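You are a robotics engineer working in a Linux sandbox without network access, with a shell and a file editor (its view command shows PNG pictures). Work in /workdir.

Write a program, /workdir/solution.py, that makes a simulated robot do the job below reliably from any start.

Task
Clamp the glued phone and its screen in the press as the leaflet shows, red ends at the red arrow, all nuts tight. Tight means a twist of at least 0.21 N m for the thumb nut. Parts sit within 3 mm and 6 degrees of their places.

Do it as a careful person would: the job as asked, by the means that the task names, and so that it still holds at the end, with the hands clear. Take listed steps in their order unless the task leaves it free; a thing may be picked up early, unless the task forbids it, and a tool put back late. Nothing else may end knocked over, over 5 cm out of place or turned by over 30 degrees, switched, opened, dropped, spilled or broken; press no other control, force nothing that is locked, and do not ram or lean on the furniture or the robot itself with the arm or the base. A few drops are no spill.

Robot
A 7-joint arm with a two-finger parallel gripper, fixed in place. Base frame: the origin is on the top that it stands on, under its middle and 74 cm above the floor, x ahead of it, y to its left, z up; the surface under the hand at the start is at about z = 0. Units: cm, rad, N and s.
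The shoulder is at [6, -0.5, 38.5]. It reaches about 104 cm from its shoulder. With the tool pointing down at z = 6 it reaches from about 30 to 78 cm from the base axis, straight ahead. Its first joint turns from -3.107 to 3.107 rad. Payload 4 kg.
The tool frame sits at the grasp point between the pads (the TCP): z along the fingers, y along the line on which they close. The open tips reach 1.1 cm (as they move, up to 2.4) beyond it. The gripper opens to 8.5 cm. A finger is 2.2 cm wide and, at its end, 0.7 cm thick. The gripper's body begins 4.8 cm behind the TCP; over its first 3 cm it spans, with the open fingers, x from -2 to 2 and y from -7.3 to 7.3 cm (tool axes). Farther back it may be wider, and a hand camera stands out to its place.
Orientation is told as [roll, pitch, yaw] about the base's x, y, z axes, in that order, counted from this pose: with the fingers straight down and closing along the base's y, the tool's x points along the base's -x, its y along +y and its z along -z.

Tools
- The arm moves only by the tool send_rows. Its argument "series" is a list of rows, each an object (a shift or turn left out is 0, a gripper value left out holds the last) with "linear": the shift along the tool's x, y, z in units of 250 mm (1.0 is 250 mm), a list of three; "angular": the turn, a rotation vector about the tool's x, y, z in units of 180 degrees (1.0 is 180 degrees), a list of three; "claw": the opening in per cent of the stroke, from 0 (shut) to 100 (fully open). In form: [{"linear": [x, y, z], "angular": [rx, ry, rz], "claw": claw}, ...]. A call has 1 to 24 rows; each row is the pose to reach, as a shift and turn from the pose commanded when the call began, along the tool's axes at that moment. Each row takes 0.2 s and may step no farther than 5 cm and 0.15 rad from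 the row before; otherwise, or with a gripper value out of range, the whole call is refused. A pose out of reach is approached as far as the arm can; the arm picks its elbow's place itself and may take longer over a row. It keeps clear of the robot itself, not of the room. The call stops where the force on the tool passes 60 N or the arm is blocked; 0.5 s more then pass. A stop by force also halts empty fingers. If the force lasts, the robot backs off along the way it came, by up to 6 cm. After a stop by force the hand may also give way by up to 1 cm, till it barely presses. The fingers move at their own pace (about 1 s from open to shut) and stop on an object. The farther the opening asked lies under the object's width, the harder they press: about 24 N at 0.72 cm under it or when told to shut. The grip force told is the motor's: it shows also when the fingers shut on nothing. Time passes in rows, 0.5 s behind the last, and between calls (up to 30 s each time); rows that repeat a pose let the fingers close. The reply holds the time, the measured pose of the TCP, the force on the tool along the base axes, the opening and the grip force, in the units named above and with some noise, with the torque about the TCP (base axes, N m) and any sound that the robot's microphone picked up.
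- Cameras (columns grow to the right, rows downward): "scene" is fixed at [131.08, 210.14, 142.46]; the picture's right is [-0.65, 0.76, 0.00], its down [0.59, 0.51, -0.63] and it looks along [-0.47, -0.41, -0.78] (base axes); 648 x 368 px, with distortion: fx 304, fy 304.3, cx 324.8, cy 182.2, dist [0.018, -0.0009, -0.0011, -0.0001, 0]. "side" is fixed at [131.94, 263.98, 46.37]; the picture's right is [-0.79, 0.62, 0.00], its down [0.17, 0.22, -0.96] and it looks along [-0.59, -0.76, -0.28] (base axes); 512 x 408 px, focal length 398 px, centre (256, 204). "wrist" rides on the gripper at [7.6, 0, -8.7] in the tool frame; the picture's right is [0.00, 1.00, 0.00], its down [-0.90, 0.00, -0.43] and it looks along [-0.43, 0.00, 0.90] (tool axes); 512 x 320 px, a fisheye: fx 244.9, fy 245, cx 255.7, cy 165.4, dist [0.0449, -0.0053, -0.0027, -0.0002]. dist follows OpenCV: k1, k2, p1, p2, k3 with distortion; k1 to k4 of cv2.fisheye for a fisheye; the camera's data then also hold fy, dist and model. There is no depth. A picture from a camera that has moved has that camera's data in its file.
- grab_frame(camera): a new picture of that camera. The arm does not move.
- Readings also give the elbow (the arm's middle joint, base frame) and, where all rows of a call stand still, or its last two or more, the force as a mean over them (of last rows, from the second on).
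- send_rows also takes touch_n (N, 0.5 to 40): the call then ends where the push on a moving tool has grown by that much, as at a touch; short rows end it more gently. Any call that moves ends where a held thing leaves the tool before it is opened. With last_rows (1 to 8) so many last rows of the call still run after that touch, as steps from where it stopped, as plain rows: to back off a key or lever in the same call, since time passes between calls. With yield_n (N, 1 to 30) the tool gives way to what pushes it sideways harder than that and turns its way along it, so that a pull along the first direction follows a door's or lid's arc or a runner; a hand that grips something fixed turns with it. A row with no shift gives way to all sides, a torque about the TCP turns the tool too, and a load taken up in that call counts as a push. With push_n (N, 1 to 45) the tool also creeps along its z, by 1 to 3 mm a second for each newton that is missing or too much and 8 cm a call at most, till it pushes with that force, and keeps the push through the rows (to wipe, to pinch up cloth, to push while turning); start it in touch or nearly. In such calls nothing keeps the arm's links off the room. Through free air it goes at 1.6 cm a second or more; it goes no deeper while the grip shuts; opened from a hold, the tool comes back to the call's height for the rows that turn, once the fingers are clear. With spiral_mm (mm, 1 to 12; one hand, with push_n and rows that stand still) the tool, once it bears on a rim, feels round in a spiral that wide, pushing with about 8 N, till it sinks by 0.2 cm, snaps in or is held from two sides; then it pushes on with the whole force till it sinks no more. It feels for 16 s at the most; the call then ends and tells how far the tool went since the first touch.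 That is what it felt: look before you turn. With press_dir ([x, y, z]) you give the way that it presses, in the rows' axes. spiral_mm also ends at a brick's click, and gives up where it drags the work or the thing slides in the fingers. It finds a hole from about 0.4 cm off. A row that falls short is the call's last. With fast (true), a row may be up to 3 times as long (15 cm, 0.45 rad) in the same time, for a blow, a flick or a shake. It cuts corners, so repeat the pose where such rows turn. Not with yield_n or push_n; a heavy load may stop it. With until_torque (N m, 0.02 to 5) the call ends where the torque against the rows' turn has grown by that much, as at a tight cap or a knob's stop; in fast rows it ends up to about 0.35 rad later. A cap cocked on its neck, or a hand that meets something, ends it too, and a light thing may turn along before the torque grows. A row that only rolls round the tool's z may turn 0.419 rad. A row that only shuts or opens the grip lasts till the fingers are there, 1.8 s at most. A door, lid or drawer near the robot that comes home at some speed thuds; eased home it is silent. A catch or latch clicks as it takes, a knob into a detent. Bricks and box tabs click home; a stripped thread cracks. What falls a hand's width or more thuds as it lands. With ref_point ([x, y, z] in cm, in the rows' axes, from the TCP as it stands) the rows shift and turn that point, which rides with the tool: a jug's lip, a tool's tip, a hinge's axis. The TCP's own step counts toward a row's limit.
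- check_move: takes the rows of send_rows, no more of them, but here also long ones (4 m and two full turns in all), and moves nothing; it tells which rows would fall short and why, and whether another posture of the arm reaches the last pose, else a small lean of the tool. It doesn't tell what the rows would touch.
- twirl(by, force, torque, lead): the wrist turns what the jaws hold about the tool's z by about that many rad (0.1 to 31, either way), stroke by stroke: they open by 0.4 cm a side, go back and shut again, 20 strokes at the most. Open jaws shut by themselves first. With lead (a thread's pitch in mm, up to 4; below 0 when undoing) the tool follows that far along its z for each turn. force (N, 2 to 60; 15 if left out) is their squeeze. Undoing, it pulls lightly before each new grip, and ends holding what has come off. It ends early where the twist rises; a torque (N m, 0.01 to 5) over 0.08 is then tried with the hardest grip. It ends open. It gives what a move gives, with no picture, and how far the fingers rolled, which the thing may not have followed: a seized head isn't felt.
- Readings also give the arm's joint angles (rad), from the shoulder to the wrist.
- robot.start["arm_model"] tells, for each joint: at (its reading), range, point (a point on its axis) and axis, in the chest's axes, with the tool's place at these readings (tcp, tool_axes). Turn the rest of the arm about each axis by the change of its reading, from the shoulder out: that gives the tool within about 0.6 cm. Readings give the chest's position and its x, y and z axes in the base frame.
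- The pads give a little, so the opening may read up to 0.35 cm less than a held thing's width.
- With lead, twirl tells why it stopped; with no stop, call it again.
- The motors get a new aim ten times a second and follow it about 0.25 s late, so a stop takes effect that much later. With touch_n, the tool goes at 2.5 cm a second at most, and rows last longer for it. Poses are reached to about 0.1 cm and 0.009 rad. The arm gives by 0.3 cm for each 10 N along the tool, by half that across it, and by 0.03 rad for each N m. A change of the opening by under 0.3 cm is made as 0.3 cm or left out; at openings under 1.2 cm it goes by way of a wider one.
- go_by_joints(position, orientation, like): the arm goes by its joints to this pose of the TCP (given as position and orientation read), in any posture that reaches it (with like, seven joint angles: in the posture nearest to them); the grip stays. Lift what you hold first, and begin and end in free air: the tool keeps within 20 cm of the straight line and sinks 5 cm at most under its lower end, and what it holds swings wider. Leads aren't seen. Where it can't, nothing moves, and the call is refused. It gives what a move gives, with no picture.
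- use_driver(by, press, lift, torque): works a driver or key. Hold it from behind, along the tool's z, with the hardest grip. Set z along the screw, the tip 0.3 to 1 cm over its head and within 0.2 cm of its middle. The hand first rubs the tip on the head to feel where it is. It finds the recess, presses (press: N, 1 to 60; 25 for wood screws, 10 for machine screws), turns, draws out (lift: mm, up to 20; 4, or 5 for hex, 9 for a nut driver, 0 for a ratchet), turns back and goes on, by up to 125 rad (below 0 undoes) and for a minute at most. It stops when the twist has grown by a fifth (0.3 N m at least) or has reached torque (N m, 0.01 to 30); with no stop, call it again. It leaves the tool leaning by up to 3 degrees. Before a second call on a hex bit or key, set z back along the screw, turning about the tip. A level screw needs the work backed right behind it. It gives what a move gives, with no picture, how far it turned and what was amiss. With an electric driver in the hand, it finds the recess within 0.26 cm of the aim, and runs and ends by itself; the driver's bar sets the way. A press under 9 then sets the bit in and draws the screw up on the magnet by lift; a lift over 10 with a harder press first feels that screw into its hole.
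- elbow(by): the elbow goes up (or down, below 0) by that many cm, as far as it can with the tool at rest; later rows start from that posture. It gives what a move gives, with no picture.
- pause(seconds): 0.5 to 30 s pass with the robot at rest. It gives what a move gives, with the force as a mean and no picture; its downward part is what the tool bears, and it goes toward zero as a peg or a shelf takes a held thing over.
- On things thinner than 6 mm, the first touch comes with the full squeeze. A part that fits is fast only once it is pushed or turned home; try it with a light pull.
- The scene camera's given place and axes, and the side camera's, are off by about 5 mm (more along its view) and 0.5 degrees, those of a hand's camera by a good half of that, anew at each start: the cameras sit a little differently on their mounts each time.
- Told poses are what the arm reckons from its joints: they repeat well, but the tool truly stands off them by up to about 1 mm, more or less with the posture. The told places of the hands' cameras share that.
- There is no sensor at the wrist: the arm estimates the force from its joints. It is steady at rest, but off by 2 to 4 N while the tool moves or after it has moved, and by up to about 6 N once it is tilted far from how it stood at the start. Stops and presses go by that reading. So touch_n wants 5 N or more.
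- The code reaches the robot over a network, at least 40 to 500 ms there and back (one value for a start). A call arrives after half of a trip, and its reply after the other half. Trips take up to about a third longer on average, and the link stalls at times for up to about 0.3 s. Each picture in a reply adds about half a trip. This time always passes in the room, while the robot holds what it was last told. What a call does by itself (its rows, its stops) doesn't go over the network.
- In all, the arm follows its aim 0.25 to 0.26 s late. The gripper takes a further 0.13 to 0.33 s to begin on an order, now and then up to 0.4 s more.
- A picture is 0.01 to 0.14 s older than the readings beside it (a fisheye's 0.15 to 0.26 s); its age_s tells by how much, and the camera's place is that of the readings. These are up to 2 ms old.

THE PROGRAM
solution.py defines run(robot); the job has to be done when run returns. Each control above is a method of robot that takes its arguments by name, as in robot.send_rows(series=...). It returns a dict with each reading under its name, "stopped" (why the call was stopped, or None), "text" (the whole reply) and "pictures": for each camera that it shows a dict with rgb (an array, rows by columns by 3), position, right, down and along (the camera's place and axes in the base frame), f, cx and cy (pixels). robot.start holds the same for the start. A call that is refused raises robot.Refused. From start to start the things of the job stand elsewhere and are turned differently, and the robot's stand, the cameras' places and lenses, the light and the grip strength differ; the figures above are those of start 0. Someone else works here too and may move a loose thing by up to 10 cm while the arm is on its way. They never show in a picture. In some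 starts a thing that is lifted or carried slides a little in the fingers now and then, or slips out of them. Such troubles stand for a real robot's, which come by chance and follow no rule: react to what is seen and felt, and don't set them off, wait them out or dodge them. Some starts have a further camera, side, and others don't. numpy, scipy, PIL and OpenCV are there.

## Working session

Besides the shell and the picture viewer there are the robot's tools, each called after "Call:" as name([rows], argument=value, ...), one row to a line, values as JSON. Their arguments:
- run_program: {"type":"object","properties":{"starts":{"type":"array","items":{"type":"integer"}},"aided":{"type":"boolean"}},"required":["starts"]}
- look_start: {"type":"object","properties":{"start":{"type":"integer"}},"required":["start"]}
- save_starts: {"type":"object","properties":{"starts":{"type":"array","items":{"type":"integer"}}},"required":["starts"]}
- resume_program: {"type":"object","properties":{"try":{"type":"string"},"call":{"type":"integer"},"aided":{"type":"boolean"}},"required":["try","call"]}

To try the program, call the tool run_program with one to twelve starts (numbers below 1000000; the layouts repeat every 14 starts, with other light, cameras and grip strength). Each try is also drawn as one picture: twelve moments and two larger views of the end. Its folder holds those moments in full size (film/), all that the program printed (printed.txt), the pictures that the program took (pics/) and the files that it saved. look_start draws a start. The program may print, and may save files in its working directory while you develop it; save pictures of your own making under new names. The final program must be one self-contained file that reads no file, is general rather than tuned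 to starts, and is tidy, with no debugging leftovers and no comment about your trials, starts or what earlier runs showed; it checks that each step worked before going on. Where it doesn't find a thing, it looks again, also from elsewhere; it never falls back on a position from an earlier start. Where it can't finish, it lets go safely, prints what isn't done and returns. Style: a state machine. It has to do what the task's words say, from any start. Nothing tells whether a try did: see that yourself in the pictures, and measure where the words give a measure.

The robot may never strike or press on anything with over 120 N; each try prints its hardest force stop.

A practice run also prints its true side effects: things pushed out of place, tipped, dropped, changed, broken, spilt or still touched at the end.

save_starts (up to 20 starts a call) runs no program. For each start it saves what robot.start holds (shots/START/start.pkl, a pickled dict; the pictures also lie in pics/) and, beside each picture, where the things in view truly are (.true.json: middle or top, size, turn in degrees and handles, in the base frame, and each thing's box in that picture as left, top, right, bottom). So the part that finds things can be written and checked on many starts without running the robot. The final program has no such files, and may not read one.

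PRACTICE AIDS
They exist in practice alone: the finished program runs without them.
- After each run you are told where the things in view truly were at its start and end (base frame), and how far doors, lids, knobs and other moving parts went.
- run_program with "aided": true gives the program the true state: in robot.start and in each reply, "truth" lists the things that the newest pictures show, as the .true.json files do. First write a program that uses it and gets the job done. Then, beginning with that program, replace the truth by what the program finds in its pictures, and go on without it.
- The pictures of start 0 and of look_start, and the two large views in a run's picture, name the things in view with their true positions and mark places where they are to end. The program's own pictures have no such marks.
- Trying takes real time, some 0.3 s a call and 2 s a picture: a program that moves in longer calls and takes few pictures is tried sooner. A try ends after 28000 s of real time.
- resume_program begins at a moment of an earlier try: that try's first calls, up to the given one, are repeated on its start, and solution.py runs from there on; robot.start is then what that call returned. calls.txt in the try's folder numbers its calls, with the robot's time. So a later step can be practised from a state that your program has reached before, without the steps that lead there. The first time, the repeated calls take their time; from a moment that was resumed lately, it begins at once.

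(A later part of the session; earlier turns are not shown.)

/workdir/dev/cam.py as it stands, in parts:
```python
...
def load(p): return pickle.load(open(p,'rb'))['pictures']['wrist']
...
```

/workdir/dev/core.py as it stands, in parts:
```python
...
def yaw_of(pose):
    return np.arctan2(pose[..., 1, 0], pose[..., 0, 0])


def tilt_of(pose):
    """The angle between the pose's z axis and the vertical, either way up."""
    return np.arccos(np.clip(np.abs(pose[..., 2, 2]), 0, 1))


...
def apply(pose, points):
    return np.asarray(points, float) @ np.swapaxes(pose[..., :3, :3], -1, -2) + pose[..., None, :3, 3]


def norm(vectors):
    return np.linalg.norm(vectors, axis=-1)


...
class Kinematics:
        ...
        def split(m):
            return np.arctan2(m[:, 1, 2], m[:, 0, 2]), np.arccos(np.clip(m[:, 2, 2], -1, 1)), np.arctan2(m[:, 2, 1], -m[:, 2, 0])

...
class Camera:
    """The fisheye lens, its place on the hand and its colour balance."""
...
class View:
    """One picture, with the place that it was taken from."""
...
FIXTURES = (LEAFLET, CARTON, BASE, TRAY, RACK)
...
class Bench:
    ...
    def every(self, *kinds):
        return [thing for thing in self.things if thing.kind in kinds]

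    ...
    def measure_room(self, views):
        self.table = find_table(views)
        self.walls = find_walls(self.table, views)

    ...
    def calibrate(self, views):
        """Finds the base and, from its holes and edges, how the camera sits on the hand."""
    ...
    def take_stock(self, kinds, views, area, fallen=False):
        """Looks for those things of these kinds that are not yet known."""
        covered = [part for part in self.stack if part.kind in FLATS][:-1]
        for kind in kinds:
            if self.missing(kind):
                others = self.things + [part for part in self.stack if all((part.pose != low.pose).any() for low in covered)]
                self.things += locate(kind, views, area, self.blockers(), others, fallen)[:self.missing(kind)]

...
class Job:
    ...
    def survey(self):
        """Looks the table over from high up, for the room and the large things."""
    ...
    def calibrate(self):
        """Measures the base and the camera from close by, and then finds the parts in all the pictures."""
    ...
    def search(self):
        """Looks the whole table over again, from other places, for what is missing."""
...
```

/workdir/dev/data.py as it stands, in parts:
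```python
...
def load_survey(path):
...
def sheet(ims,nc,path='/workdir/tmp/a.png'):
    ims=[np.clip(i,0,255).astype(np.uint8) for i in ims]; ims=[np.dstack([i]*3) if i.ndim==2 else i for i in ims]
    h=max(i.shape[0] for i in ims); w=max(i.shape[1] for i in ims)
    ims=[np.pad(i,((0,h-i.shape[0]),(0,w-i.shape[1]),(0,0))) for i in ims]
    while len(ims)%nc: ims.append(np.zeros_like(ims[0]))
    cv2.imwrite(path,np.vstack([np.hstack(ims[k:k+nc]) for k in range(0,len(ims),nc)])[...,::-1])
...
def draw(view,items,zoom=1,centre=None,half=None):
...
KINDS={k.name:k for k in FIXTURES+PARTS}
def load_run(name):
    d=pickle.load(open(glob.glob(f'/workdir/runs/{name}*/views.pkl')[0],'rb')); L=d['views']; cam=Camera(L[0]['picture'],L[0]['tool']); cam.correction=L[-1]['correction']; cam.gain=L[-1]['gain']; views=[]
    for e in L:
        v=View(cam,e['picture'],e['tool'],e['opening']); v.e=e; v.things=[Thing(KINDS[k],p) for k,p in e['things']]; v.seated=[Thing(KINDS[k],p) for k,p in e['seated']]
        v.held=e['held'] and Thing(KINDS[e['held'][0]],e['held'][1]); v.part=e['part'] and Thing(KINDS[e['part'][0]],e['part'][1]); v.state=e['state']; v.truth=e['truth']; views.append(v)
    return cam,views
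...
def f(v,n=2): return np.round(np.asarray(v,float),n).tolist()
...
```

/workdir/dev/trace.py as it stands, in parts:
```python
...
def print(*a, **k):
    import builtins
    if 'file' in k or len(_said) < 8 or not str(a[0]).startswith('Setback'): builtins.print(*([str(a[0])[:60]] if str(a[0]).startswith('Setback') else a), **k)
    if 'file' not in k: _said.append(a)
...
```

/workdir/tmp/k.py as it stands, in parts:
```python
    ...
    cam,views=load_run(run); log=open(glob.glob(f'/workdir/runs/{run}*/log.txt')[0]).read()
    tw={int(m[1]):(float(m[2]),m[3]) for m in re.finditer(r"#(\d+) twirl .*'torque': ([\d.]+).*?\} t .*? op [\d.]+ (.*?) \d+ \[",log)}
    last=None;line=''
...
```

```bash
cd /workdir && ./lg 019_start18 "SEAT #6[5-6]" "CHOOSE #69[3-9]" | sed -e "s/'by': //; s/'force': 20,//; s/,'lead': -*1.25//; s/12.566370614359172/4pi/" | cut -c1-170 | head -50;  ./lg 019_start18 "REACH_NUT #781" "REACH_NUT #830" | grep -E "fit nut|twirl" | sed -e "s/'by': //; s/'force': 20,//; s/,'lead': -*1.25//; s/12.566370614359172/4pi/" | cut -c1-130
```

```text
SEAT #657 nut left 3 (1264s)
  fit nut v145x1 s=0.77 d=[-0.04,-0.03,-0.04] r=[0,0.2,0] z=9.72 
  fit base v145x1 s=0.91 d=[0.06,-0.06,-0.02] r=[0,0,0] z=0.02 err [0.04,-0.09,0.02] yaw -0.1 tilt 0.0/0
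  #660  {t10} t 1328 [29.56,8.46,12.13] F [-2,0,-1] op 2.99 
  fit nut v146x1 s=0.79 d=[-0.01,-0.02,0] r=[0,0.1,0] z=9.29 
  fit base v146x1 s=0.90 d=[-0.01,0,0] r=[0,0,0] z=0.02 err [0.04,-0.1,0.02] yaw -0.1 tilt 0.0/0
  #663  {t10} t 1330 [29.43,8.39,11.5] F [0,-1,0] op 2.99 
  #664  {t6} t 1333 [29.41,8.47,10.48] F [-3,0,0] op 2.99 stopped in row 10: TOUCH
  fit nut v147x1 s=0.84 d=[0.03,0.01,0.03] r=[-0.4,1,0] z=7.68 
SCREW #666 nut left 2 (1277s)
  #667 twirl {4pi,'torque': 0.15} t 1369 [29.4,8.6,10.68] F [-1,0,0] op 0.0 the grip shut on nothing 4.363 2 [-0.04,0.01,0.03] [-0.009,-0.012,-0.824] [-0.
  fit base v148x1 s=0.73 d=[-0.02,0.04,0.01] r=[0,0,0.1] z=0.03 err [0.02,-0.06,0.03] yaw -0.0 tilt 0.0/0
  fit nut v148x1 s=0.00 d=[0,0,0] r=[0,0,0] z=7.53 
AFTER_SETBACK #669 nut left 2 (1323s) the nut does not show on its post
RECOVER #669 nut left 2 (1323s)
  #670  {'claw': 46} t 1372 [29.41,8.59,10.69] F [-1,0,0] op 3.89 
  #671   t 1374 [29.34,8.5,12.56] F [-2,-1,-2] op 3.89 
CHOOSE #671 nut left 2 (1325s)
EXAMINE #671 nut left 2 (1325s)
  things []
  missing {} walls 2
CHOOSE #683 nut left 2 (1337s)
REACH_NUT #683 nut left 2 (1337s)
  #684  {'claw': 49} t 1400 [29.37,9.73,16.01] F [-1,0,-1] op 4.21 
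  fit base v152x1 s=0.71 d=[-0.05,-0.05,-0.01] r=[0,0,-0.1] z=0.03 err [-0.03,-0.11,0.03] yaw -0.1 tilt 0.0/0
  fit nut v152x1 s=0.96 d=[0,0,-0.55] r=[0,0,0] z=6.97 err [-0.07,-0.1,0.22] yaw 0.0 tilt 0.0/0
  #689  {t10} t 1412 [29.35,8.37,9.57] F [0,0,2] op 4.21 
  move cost 1.5 at [29.4,8.4,10.2] lean 0 q [-0.4,0.8,-1.2,2.5,1.3,0.8,2.3] 
SCREW #689 nut left 2 (1343s)
  #690 twirl {4pi,'torque': 0.15} t 1462 [29.3,8.41,9.52] F [-1,2,-2] op 4.39  12.566 5 [-0.27,-0.04,0] [0,0,-2.22] [-0.15,0.8,-0.69,2.5,1.62,0.47,-1.07]
  fit base v153x1 s=0.71 d=[0.09,0.01,0] r=[0,0,-0.1] z=0.02 err [0.06,-0.09,0.02] yaw -0.2 tilt 0.0/0
  fit nut v153x1 s=1.00 d=[-0.01,0,-0.23] r=[0,0,0] z=6.74 
  #693   t 1465 [29.41,8.5,14.22] F [-2,1,-2] op 4.39 
CHOOSE #693 nut left 2 (1465s)
  fit nut v175x1 s=0.97 d=[-0.01,0.01,0.03] r=[0,0,0] z=6.72 err [-3.65,-19.86,-0.03] yaw 0.0 tilt 0.0/0
  #790 twirl {4pi,'torque': 0.4} t 2108 [29.29,8.46,9.27] F [-1,0,-1] op 4.43  12.566 5 [0.12,-0.11,0.06] [0,-0.002,3.019] [-0.16,
  fit nut v176x1 s=0.81 d=[-0.01,0,0] r=[0,0,0] z=6.72 
  #794 twirl {4pi,'torque': 0.4} t 2170 [29.42,8.44,9.47] F [-1,1,-1] op 4.36  12.566 5 [-0.25,-0.05,0.07] [-0.007,-0.002,3.015] [
  fit nut v177x1 s=0.72 d=[0,0.01,0.03] r=[0,0,0] z=6.75 
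  #798 twirl {4pi,'torque': 0.4} t 2232 [29.46,8.44,9.37] F [-2,1,-2] op 4.39  12.566 5 [-0.15,-0.22,-0.01] [0.004,-0.002,3.002] [
  fit nut v178x1 s=0.50 d=[0,-0.02,-0.37] r=[0,0,0] z=6.37 err [-3.63,-19.81,-0.38] yaw 0.0 tilt 0.0/0
  #802 twirl {4pi,'torque': 0.4} t 2294 [29.34,8.41,8.73] F [-2,0,-1] op 4.18  12.566 5 [0.06,-0.15,0.07] [0.012,0.007,2.997] [-0.
  fit nut v179x1 s=0.45 d=[0,0,-0.31] r=[0,0,0] z=6.08 err [-3.64,-19.81,-0.67] yaw 0.0 tilt 0.0/0
  fit nut v183x1 s=0.91 d=[-0.02,-0.01,0.57] r=[0,0,0] z=6.96 
  #823 twirl {4pi,'torque': 0.4} t 2386 [29.27,8.42,9.27] F [0,0,2] op 4.43  12.566 5 [-0.08,-0.11,0.08] [0.005,-0.002,-2.753] [-0
  fit nut v184x1 s=0.94 d=[0,-0.03,-0.1] r=[0,0,0] z=6.83 
  #827 twirl {4pi,'torque': 0.4} t 2405 [29.4,8.52,9.51] F [-1,1,0] op 4.43 the twist at the wrist rose to the torque asked for 0.
  fit nut v185x1 s=0.82 d=[0,-0.02,-0.04] r=[0,0,0] z=6.79 
```

```bash
cd /workdir && cat > tmp/n.py <<'EOF'
from data import *
cam,views=load_run(sys.argv[1]); ims=[]
for i in eval(sys.argv[2]):
    v=views[i]; c=apply(v.tool,[[0,0,2]])[0] if len(sys.argv)<4 else np.array(eval(sys.argv[3]))
    im=draw(v,[],380,c,4.5); cv2.putText(im,f'{i} {v.state} z{v.tool[2,3]:.1f}',(5,20),0,.6,(255,255,0),2); ims.append(im)
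    print(i,[(t['name'][-4:],t['centre'],t['yaw'],t['tilt']) for t in v.truth if norm(np.array(t['centre'][:2])-c[:2])<2])
sheet(ims,4)
EOF
./py tmp/n.py 019_start18 "[147,148,149,152,153,175,176,178,179,183,184,185]" "[29.3,8.4,7.5]"
```

```text
147 [('bush', [29.4, 8.4, 6.1], 5.0, 0)]
148 [('bush', [29.3, 8.4, 6.0], 10.0, 0)]
149 [('bush', [29.3, 8.4, 6.0], 10.0, 0)]
152 [('bush', [29.3, 8.4, 6.0], 10.0, 0), (' nut', [29.4, 8.5, 7.5], 153.0, 0)]
153 [('bush', [29.4, 8.4, 6.1], 58.0, 0)]
175 [('bush', [29.4, 8.4, 6.1], 58.0, 0)]
176 [('bush', [29.3, 8.4, 6.1], -170.0, 0)]
178 [('bush', [29.3, 8.4, 6.1], -74.0, 0)]
179 [('bush', [29.3, 8.4, 6.1], -74.0, 0)]
183 [('bush', [29.3, 8.4, 6.1], -74.0, 0)]
184 [('bush', [29.3, 8.4, 6.1], -74.0, 0)]
185 [('bush', [29.3, 8.4, 6.1], -74.0, 0)]
```

View /workdir/tmp/a.png

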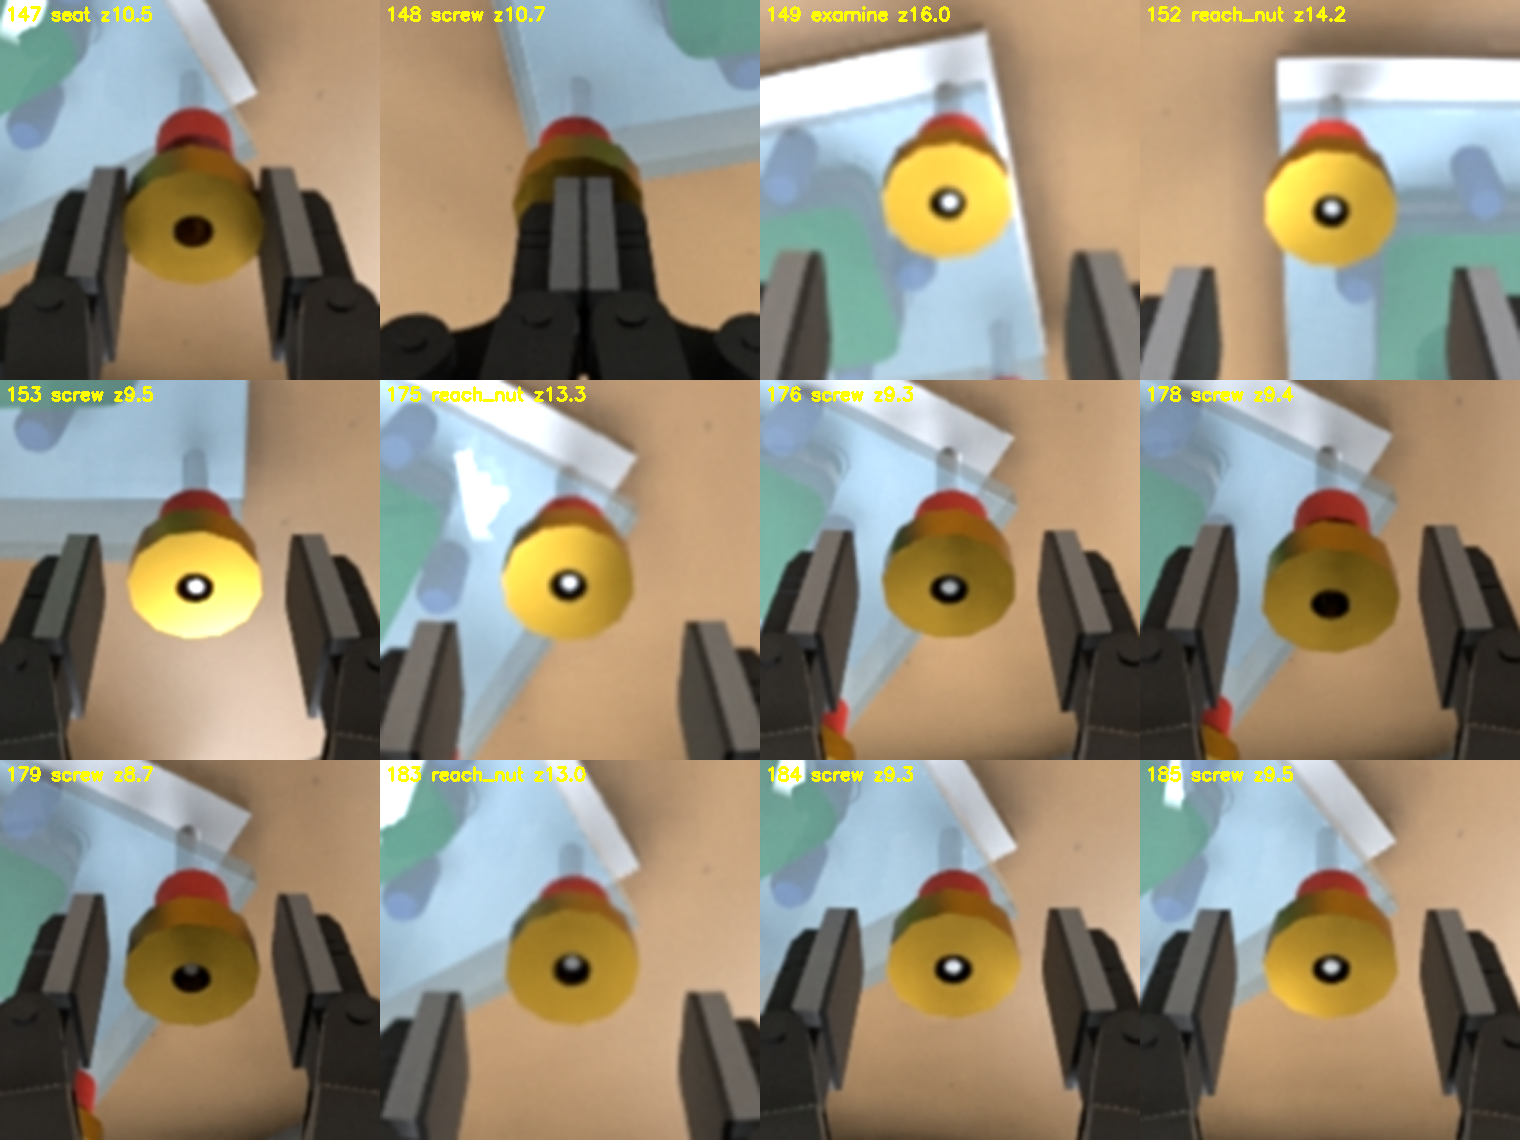

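```bash
cd /workdir && for s in 18 33 35 24; do ./lg 019_start$s "^FINISH" | grep -E "FINISH|fit " | cut -c1-100 | awk '/FINISH/{n=0} n++<6' | head -14; done; grep -h "twirl" runs/019_start{33,35,24}/log.txt | sed -e "s/.*'torque': //; s/, 'lead.*op [0-9.]* / /; s/the twist at the wrist rose to the torque asked for/F/; s/ [0-9]* \[.*//" | tr '\n' ';' | sed 's/ *12.566/ ./g'
```

```text
FINISH #1002  left 0 (4756s)
  fit base v217x1 s=0.98 d=[-0.05,0.08,0.01] r=[0,0,0.1] z=0.01 err [-0.05,0.02,0.01] yaw -0.6 tilt 
  fit nut v217x1 s=1.00 d=[0.01,0,0.08] r=[0,0,0] z=6.82 err [0.04,-0.03,0.07] yaw 0.0 tilt 0.0/0
  fit nut v217x1 s=0.00 d=[0,0,0] r=[0,0,0] z=6.78 err [7.06,-5.52,0.03] yaw 0.0 tilt 0.0/0
FINISH #1037  left 0 (4814s)
  fit base v226x1 s=0.94 d=[0.06,-0.07,-0.01] r=[0,0,-0.3] z=-0.05 err [-0.03,-0.03,-0.05] yaw -0.6 
  fit nut v226x1 s=0.96 d=[0,0,-0.04] r=[0,0,0] z=6.71 err [0.08,-0.09,-0.04] yaw 0.0 tilt 0.0/0
  fit nut v226x1 s=1.00 d=[0,0.02,-0.05] r=[0,0,0] z=6.67 err [-4.13,-19.75,-0.08] yaw 0.0 tilt 0.0/
  fit nut v226x1 s=0.95 d=[-0.01,0.01,0.01] r=[0,0,0] z=6.72 err [7.1,-5.7,-0.03] yaw 0.0 tilt 0.0/0
  fit nut v226x1 s=1.00 d=[-0.01,-0.01,0.03] r=[0,0,0] z=6.72 err [-11.17,-14.15,-0.03] yaw 0.0 tilt
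FINISH #809  left 0 (3281s)
  fit base v180x1 s=0.86 d=[0.06,0.06,0.01] r=[0,0,-0.2] z=-0.02 err [0.07,0.02,-0.02] yaw -0.4 tilt
  fit nut v180x1 s=0.67 d=[0,-0.01,-0.02] r=[0,0,0] z=6.74 err [0.14,0.06,-0.01] yaw 0.0 tilt 0.0/0
  fit nut v180x1 s=0.97 d=[-0.01,0,-0.01] r=[0,0,0] z=6.75 err [0.09,-0.03,0] yaw 0.0 tilt 0.0/0
  fit nut v180x1 s=0.00 d=[0,0,0] r=[0,0,0] z=6.74 err [4.84,7.75,-0.01] yaw 0.0 tilt 0.0/0
FINISH #848  left 0 (3348s)
  fit base v189x1 s=0.91 d=[0.07,-0.02,0.02] r=[0,0,0] z=-0.00 err [0.06,-0.01,0] yaw -0.0 tilt 0.0/
  fit nut v189x1 s=1.00 d=[-0.01,0,0.02] r=[0,0,0] z=6.77 err [0.12,-0.02,0.02] yaw 0.0 tilt 0.0/0
  fit nut v189x1 s=0.00 d=[0,0,0] r=[0,0,0] z=6.77 err [4.79,7.71,0.02] yaw 0.0 tilt 0.0/0
FINISH #891  left 0 (3417s)
  fit base v198x1 s=0.89 d=[0.02,0.02,0] r=[0,0,0.1] z=-0.06 err [0.04,-0.02,-0.06] yaw -0.2 tilt 0.
  fit nut v198x1 s=0.85 d=[0,-0.01,-0.02] r=[0,0,0] z=6.69 err [0.11,-0.01,-0.06] yaw 0.0 tilt 0.0/0
  fit nut v198x1 s=0.86 d=[-0.01,0,0] r=[0,0,0] z=6.71 err [20.16,-1.63,-0.04] yaw 0.0 tilt 0.0/0
  fit nut v198x1 s=0.84 d=[0,0,0] r=[0,0,0] z=6.70 err [4.77,7.69,-0.05] yaw 0.0 tilt 0.0/0
FINISH #874  left 0 (3080s)
  fit base v199x1 s=0.94 d=[-0.12,-0.02,0.01] r=[0,0,0] z=0.03 err [0.09,0.09,0.03] yaw -0.4 tilt 0.
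  fit nut v199x1 s=0.95 d=[0,0,-0.01] r=[0,0,0] z=6.75 err [-5.51,19.45,0] yaw 0.0 tilt 0.0/0
  fit nut v199x1 s=0.92 d=[0,0,-0.01] r=[0,0,0] z=6.69 err [0.09,0.12,-0.06] yaw 0.0 tilt 0.0/0
  fit nut v199x1 s=0.95 d=[0,0.01,0.07] r=[0,0,0] z=6.77 err [3.34,17.83,0.02] yaw 0.0 tilt 0.0/0
  fit nut v199x1 s=0.92 d=[0,-0.01,-0.17] r=[0,0,0] z=6.56 err [-8.77,1.74,-0.19] yaw 0.0 tilt 0.0/0
FINISH #935  left 0 (3594s)
  fit base v210x1 s=0.98 d=[0.03,0.05,0] r=[0,0,0.1] z=0.03 err [-0.01,-0.03,0.03] yaw 0.5 tilt 0.0/
  fit nut v210x1 s=1.00 d=[0,0,0.03] r=[0,0,0] z=6.75 
  fit nut v210x1 s=0.96 d=[0,0,0] r=[0,0,0] z=6.72 
  fit nut v210x1 s=0.58 d=[0.01,0.01,0.03] r=[0,0,0] z=6.73 
  fit nut v210x1 s=1.00 d=[0,0,0.01] r=[0,0,0] z=6.73 
0.15  9.477;0.15 the arm has no room for the strokes 2.548;0.15 the arm has no room for the strokes 0.035;0.15  7.208;0.15  12.392;0.15 .;0.15 .;0.15 .;0.15 .;0.15 .;0.15 .;0.15 .;0.15 .;0.15 .;0.4 F 6.091;0.4 F 0.768;0.4 F 0.716;0.4 F 2.653;0.4 F 0.279;0.4 F 0.0;0.4 F 0.017;0.4 F 0.384;0.15 .;0.15 .;0.15 .;0.15 .;0.15 .;0.15 .;0.15 .;0.15 .;0.15 .;0.15 .;0.15 .;0.15 .;0.4 F 0.96;0.4 F 0.89;0.4 F 0.768;0.4 F 3.543;0.4 F 0.035;0.4 F 1.047;0.4 F 0.785;0.4 F 0.384;0.4 F 0.192;0.4 F 0.349;0.4 F 0.785;0.4 F 0.384;0.4 F 0.192;0.4 F 0.384;0.4 F 0.785;0.4 F 0.768;0.15 .;0.15 .;0.15 .;0.15 .;0.15 .;0.15 .;0.15 .;0.15 .;0.15 .;0.15 .;0.15 .;0.15 .;0.4 F 1.449;0.4 F 1.03;0.4 F 5.637;0.4 F 0.96;0.4 F 0.541;0.4 F 0.559;0.4 F 0.367;0.4 F 0.192;0.4 F 0.559;0.4 F 0.838;0.4 F 0.384;0.4 F 0.192;0.4 F 0.524;0.4 F 0.017;0.4 F 0.384;0.4 F 0.279;
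```

```bash
cd /workdir && ls -d runs/*/views.pkl | sed 's/runs.//; s/.views.pkl//' | tr '\n' ' '; ls runs/*/survey.pkl | sed 's/runs.//; s/.survey.pkl//' | tr '\n' ' '; cat > tmp/fix.py <<'EOF'
from data import *
import time
N={'tray':'stacking board','rack':'stop stand','carton':'pad carton','leaflet':'press leaflet'}
def sets():
    for p in sorted(glob.glob('/workdir/runs/01[6-9]*/views.pkl')+glob.glob('/workdir/runs/02*/views.pkl')):
        cam,views=load_run(p.split('/')[3]+'/../'+p.split('/')[3][:-1]) if 0 else load_exact(p)
        yield p.split('/')[3],cam,[v for v in views if v.state=='survey'],[v for v in views if v.state=='calibrate'],[t for v in views[:16] for t in v.truth or []]
    for p in sorted(glob.glob('/workdir/runs/01[01]*/survey.pkl')):
        cam,views,truth=load_survey(p); yield p.split('/')[3],cam,views,[],truth
def load_exact(p):
    d=pickle.load(open(p,'rb')); L=d['views']; cam=Camera(L[0]['picture'],L[0]['tool']); cam.gain=L[-1]['gain']; views=[]
    for e in L[:16]:
        v=View(cam,e['picture'],e['tool'],e['opening']); v.state=e['state']; v.truth=e['truth']; views.append(v)
    return cam,views
class B(Bench):
    def __init__(s,cam): s.camera=cam; s.things=[]; s.seated=[]; s.held=None
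if __name__=='__main__':
  part=int(sys.argv[1]); 
  for k,(name,cam,views,close,truth) in enumerate(sets()):
    if k%2!=part or len(sys.argv)>2 and not any(a in name for a in sys.argv[2:]): continue
    t0=time.time(); b=B(cam); b.measure_room(views); b.calibrate(views)
    if close: b.take_stock(FIXTURES[:2],views,b.table); b.calibrate(close)
    b.take_stock(FIXTURES,views+close,b.table); out=[]
    for kn,tn in N.items():
        t=next((t for t in truth if t['name']==tn),None); th=b.every(KINDS[kn])
        if t is None: out.append(f'{kn} ?'); continue
        if not th: out.append(f'{kn} MISSING'); continue
        e=norm(th[0].pose[:2,3]-t['centre'][:2]); a=(np.degrees(yaw_of(th[0].pose))-t['yaw']+90)%180-90
        if e>(2.5 if kn=='leaflet' else 0.4) or abs(a)>2: out.append(f'{kn} {e:.1f} {a:.0f}°')
    print(name,*out,end='; ',flush=True)
EOF
(./py tmp/fix.py 0 > tmp/o1.txt 2>&1 & ./py tmp/fix.py 1 > tmp/o2.txt 2>&1; wait; cat tmp/o1.txt; echo; cat tmp/o2.txt)
```

```text
012_start0 013_start0 014_start0 015_start0 016_start14 016_start15 016_start19 016_start27 017_start4 017_start6 018_start1 018_start12 018_start2 018_start4 019_start18 019_start20 019_start22 019_start24 019_start25 019_start33 019_start35 019_start41 010_start0 010_start1 010_start10 010_start11 010_start2 010_start3 010_start5 010_start6 010_start7 010_start8 010_start9 011_start12 011_start13 011_start16 011_start19 011_start21 011_start28 011_start29 011_start4 016_start14; 016_start19 carton ?; 017_start4 carton ?; 018_start1 rack ?; 018_start2; 019_start18 carton ? leaflet ?; 019_start22 carton ?; 019_start25 leaflet ?; 019_start35 carton ? leaflet ?; 010_start0 rack ? carton ? leaflet ?; 010_start10 tray ? rack ? carton ? leaflet ?; 010_start2 tray ? rack ? carton ? leaflet ?; 010_start5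; 010_start7 rack ? carton ? leaflet ?; 010_start9 rack ? carton ?; 011_start13 carton ?; 011_start19 carton ? leaflet ?; 011_start28; 011_start4; 
016_start15; 016_start27 tray ? rack ? carton ?; 017_start6 carton ? leaflet ?; 018_start12 tray ? rack ? carton ? leaflet ?; 018_start4 carton ?; 019_start20 rack ? carton ? leaflet ?; 019_start24 rack ? carton ? leaflet ?; 019_start33 carton ? leaflet ?; 019_start41 tray ? rack ? carton ? leaflet ?; 010_start1 carton ? leaflet ?; 010_start11 rack ? carton ? leaflet ?; 010_start3 rack ? carton ? leaflet ?; 010_start6 rack ? carton ? leaflet ?; 010_start8 rack ? carton ? leaflet ?; 011_start12 tray ? rack ? carton ? leaflet ?; 011_start16; 011_start21 carton ?; 011_start29; 
```

```bash
cd /workdir && cat > tmp/mk_truth.py <<'EOF'
from data import *
import json,re
T={}
N=('stacking board','stop stand','pad carton','press leaflet')
def add(n,t):
    if t['name'] in N: T.setdefault(n%14,{}).setdefault(t['name'],t)
for p in glob.glob('/workdir/shots/*/pics/*.true.json')+glob.glob('/workdir/shots/*/*.true.json'):
    d=json.load(open(p)); n=int(p.split('/')[3])
    for t in (d if isinstance(d,list) else d.get('things',[])): add(n,t)
for p in sorted(glob.glob('/workdir/runs/*/views.pkl')):
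    n=int(re.search(r'start(\d+)',p)[1])
    for e in pickle.load(open(p,'rb'))['views']:
        for t in e['truth'] or []: add(n,t)
pickle.dump(T,open('/workdir/tmp/fixtruth.pkl','wb'))
print({k:[n for n in N if n not in v] for k,v in sorted(T.items())}); print(T[11]['stacking board'])
EOF
./py tmp/mk_truth.py
python3 - <<'EOF'
s=open('/workdir/tmp/fix.py').read()
s=s.replace("""    if close: b.take_stock(FIXTURES[:2],views,b.table); b.calibrate(close)
""","""    b.take_stock(FIRST,views,b.table)
    if close: b.calibrate(close)
    truth=list(TR[int(name.split('start')[1])%14].values())
""").replace("import time\n","import time\nTR=pickle.load(open('/workdir/tmp/fixtruth.pkl','rb')); FIRST=FIXTURES if os.environ.get('ALL') else FIXTURES[:2]\n")
s=s.replace("print(name,*out,end='; ',flush=True)","print(*([name]+out if out else ['.']),end='; ' if out else '',flush=True)").replace("if t is None: out.append(f'{kn} ?'); continue","if t is None: continue")
open('/workdir/tmp/fix.py','w').write(s)
EOF
cat > tmp/both <<'EOF'
#!/bin/sh
s=$1; shift; ./py $s 0 "$@" > tmp/o1.txt 2>&1 & ./py $s 1 "$@" > tmp/o2.txt 2>&1; wait; cat tmp/o1.txt; echo; cat tmp/o2.txt; echo
EOF
chmod +x tmp/both; time ALL=1 tmp/both tmp/fix.py
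```

```text
{0: [], 1: [], 2: [], 4: [], 5: [], 6: [], 7: [], 8: [], 10: [], 11: [], 13: []}
{'name': 'stacking board', 'centre': [81.5, 32.0, 0.6], 'size': [29.4, 16.4, 1.2], 'yaw': -146.0, 'tilt': 0, 'foot_top_z': [0.0, 1.2]}
.......019_start25 tray 0.8 1°; .....010_start7 carton MISSING; Traceback (most recent call last):
  File "/workdir/tmp/fix.py", line 25, in <module>
    truth=list(TR[int(name.split('start')[1])%14].values())
               ~~^^^^^^^^^^^^^^^^^^^^^^^^^^^^^^^^
KeyError: 9

...Traceback (most recent call last):
  File "/workdir/tmp/fix.py", line 25, in <module>
    truth=list(TR[int(name.split('start')[1])%14].values())
               ~~^^^^^^^^^^^^^^^^^^^^^^^^^^^^^^^^
KeyError: 12

real	3m57.336s
user	5m9.341s
sys	0m4.658s
```

```bash
cd /workdir && cat > tmp/h.py <<'EOF'
from data import *
for run in sys.argv[1:]:
    cam,views=load_run(run+'/../'+run) if 0 else load_run(run); print(run); last=None; state=None
    for i,v in enumerate(views):
        if v.state=='drag': print('  drag',i,v.part.kind.name,f(v.part.middle,1),round(np.degrees(yaw_of(v.part.pose))),'tilt',round(np.degrees(tilt_of(v.part.pose))))
        for t in v.truth or []:
            if t['name']=='stacking board' and (last is None or norm(np.array(t['centre'])-last)>0.3): last=np.array(t['centre']); print('  ',i,v.state,t['centre'],t['yaw'])
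EOF
sed -i "s#glob.glob(f'/workdir/runs/{name}\*/views.pkl')\[0\]#sorted(glob.glob(f'/workdir/runs/{name}*/views.pkl'),key=len)[0]#" dev/data.py
./py tmp/h.py 018_start1 018_start2 019_start18 019_start22 019_start25; grep -h "pull \[" runs/018_start{1,2}/log.txt runs/019_start{18,25}/log.txt | uniq | cut -c1-150; cat tmp/lay.py
```

```text
018_start1
   4 survey [63.3, 51.7, 0.6] -149.0
  drag 80 pad [76.9, 49.3, 1.4] 143 tilt 5
  drag 84 pad [77.9, 48.4, 1.3] 155 tilt 7
   85 examine [60.9, 47.5, 0.6] -155.0
  drag 88 pad [74.2, 41.9, 1.0] 147 tilt 4
018_start2
   4 survey [73.6, 38.5, 0.6] -148.0
  drag 68 screen [90.8, 42.0, 0.9] 53 tilt 7
   69 examine [72.0, 39.5, 0.6] -142.0
019_start18
   3 survey [3.0, 28.0, 0.6] 0.0
019_start22
   3 survey [-1.1, 30.3, 0.6] -7.0
  drag 62 phone [6.0, 24.9, 1.7] -6 tilt 1
   63 examine [-1.0, 31.7, 0.6] -5.0
   68 examine [-1.2, 29.9, 0.6] -7.0
   73 examine [-0.8, 30.6, 0.6] -6.0
   78 examine [-0.8, 31.3, 0.6] -5.0
   83 examine [-1.0, 31.7, 0.6] -4.0
   88 examine [-1.3, 32.3, 0.6] -3.0
   93 examine [-1.3, 32.8, 0.6] -2.0
   98 examine [-1.4, 33.7, 0.6] -1.0
   103 examine [-1.5, 34.3, 0.6] 0.0
   108 examine [-1.5, 35.2, 0.6] 1.0
   113 examine [-1.5, 33.9, 0.6] -1.0
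   118 examine [-1.6, 34.7, 0.6] 0.0
   123 examine [-1.7, 35.3, 0.6] 1.0
   128 examine [-1.8, 35.7, 0.6] 2.0
019_start25
   4 survey [81.5, 32.0, 0.6] -146.0
  drag 75 pad [94.9, 27.9, 1.1] 142 tilt 5
   76 examine [79.6, 28.5, 0.6] -147.0
  drag 79 pad [93.2, 24.0, 1.0] 141 tilt 5
   80 examine [76.0, 26.5, 0.6] -147.0
  drag 83 pad [89.5, 21.9, 0.9] 141 tilt 6
   85 examine [73.2, 26.7, 0.6] -147.0
  move cost 0.5 at [72.8, 51.9, 4.9] lean 24 q [0.7, 1.3, -0.0, 0.5, 0.2, 1.0, -0.6] pull [-4.0, -6.9, 0.0]
  move cost 1.2 at [77.3, 48.4, 4.4] lean 36 q [0.8, 1.3, 0.0, 0.7, 0.6, 0.8, -1.1] pull [-4.0, -6.9, 0.0]
  move cost 0.5 at [73.8, 41.9, 4.1] lean 24 q [0.7, 1.2, -0.0, 0.8, 0.3, 0.9, -0.9] pull [-4.0, -6.9, 0.0]
  move cost 3.6 at [87.5, 38.0, 4.2] lean 36 q [0.4, 1.2, -0.0, 0.8, -0.1, 0.5, 0.2] pull [-4.5, 0.0, 0.0]
  move cost 2.4 at [90.7, 30.6, 4.5] lean 36 q [0.4, 1.2, 0.0, 0.7, 0.1, 0.5, -0.2] pull [-2.3, -3.9, 0.0]
  move cost 1.2 at [88.9, 26.8, 4.5] lean 36 q [0.4, 1.2, 0.0, 0.9, 0.4, 0.6, -0.7] pull [-3.9, -2.2, 0.0]
  move cost 1.2 at [89.0, 21.4, 4.0] lean 36 q [0.1, 1.2, -0.0, 0.8, -0.6, 0.7, 1.1] pull [-8.0, 0.0, 0.0]
from data import *
K=KINDS; ims=[]
col={'base':(0,0,0),'pad':(0,160,0),'phone':(230,130,0),'screen':(0,0,130),'plate':(150,150,150),'peg':(0,0,255),'bush':(255,0,0),'nut':(200,180,0)}
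for n in eval(sys.argv[1]):
    table,walls,th=pickle.load(open(f'/workdir/tmp/bench{n}.pkl','rb')); S=3.4; im=np.full((480,512,3),255,np.uint8)
    P=lambda p:(int(256-p[1]*S+(eval(sys.argv[2]) if len(sys.argv)>2 else 0)),int(400-p[0]*S))
    for r in (24.2,72.5,99): cv2.circle(im,P((6,0)),int(r*S),(210,210,210))
    def poly(s,c,t=1): cv2.polylines(im,[cv2.convexHull(np.array([P(p) for p in s.skin()]))],True,c,t)
    poly(table,(160,110,60))
    for s in STAND[:5]: poly(s,(100,100,100))
    for k,p in th:
        for s in Thing(K[k],p).solids: poly(s,col.get(k,(255,0,255)),2 if k in col else 1)
        if k in('phone','screen','base'): cv2.circle(im,P(apply(p,[[-5 if k!='base' else -9,0,0]])[0]),3,(255,0,0),-1)
    cv2.putText(im,f'L{n}',(5,20),0,.7,(0,0,0),2); ims.append(im)
sheet(ims,3)
```

```bash
cd /workdir && ./py tmp/lay.py "[4,5,6,1,9,11]" 60
```

```text
(no output)
```

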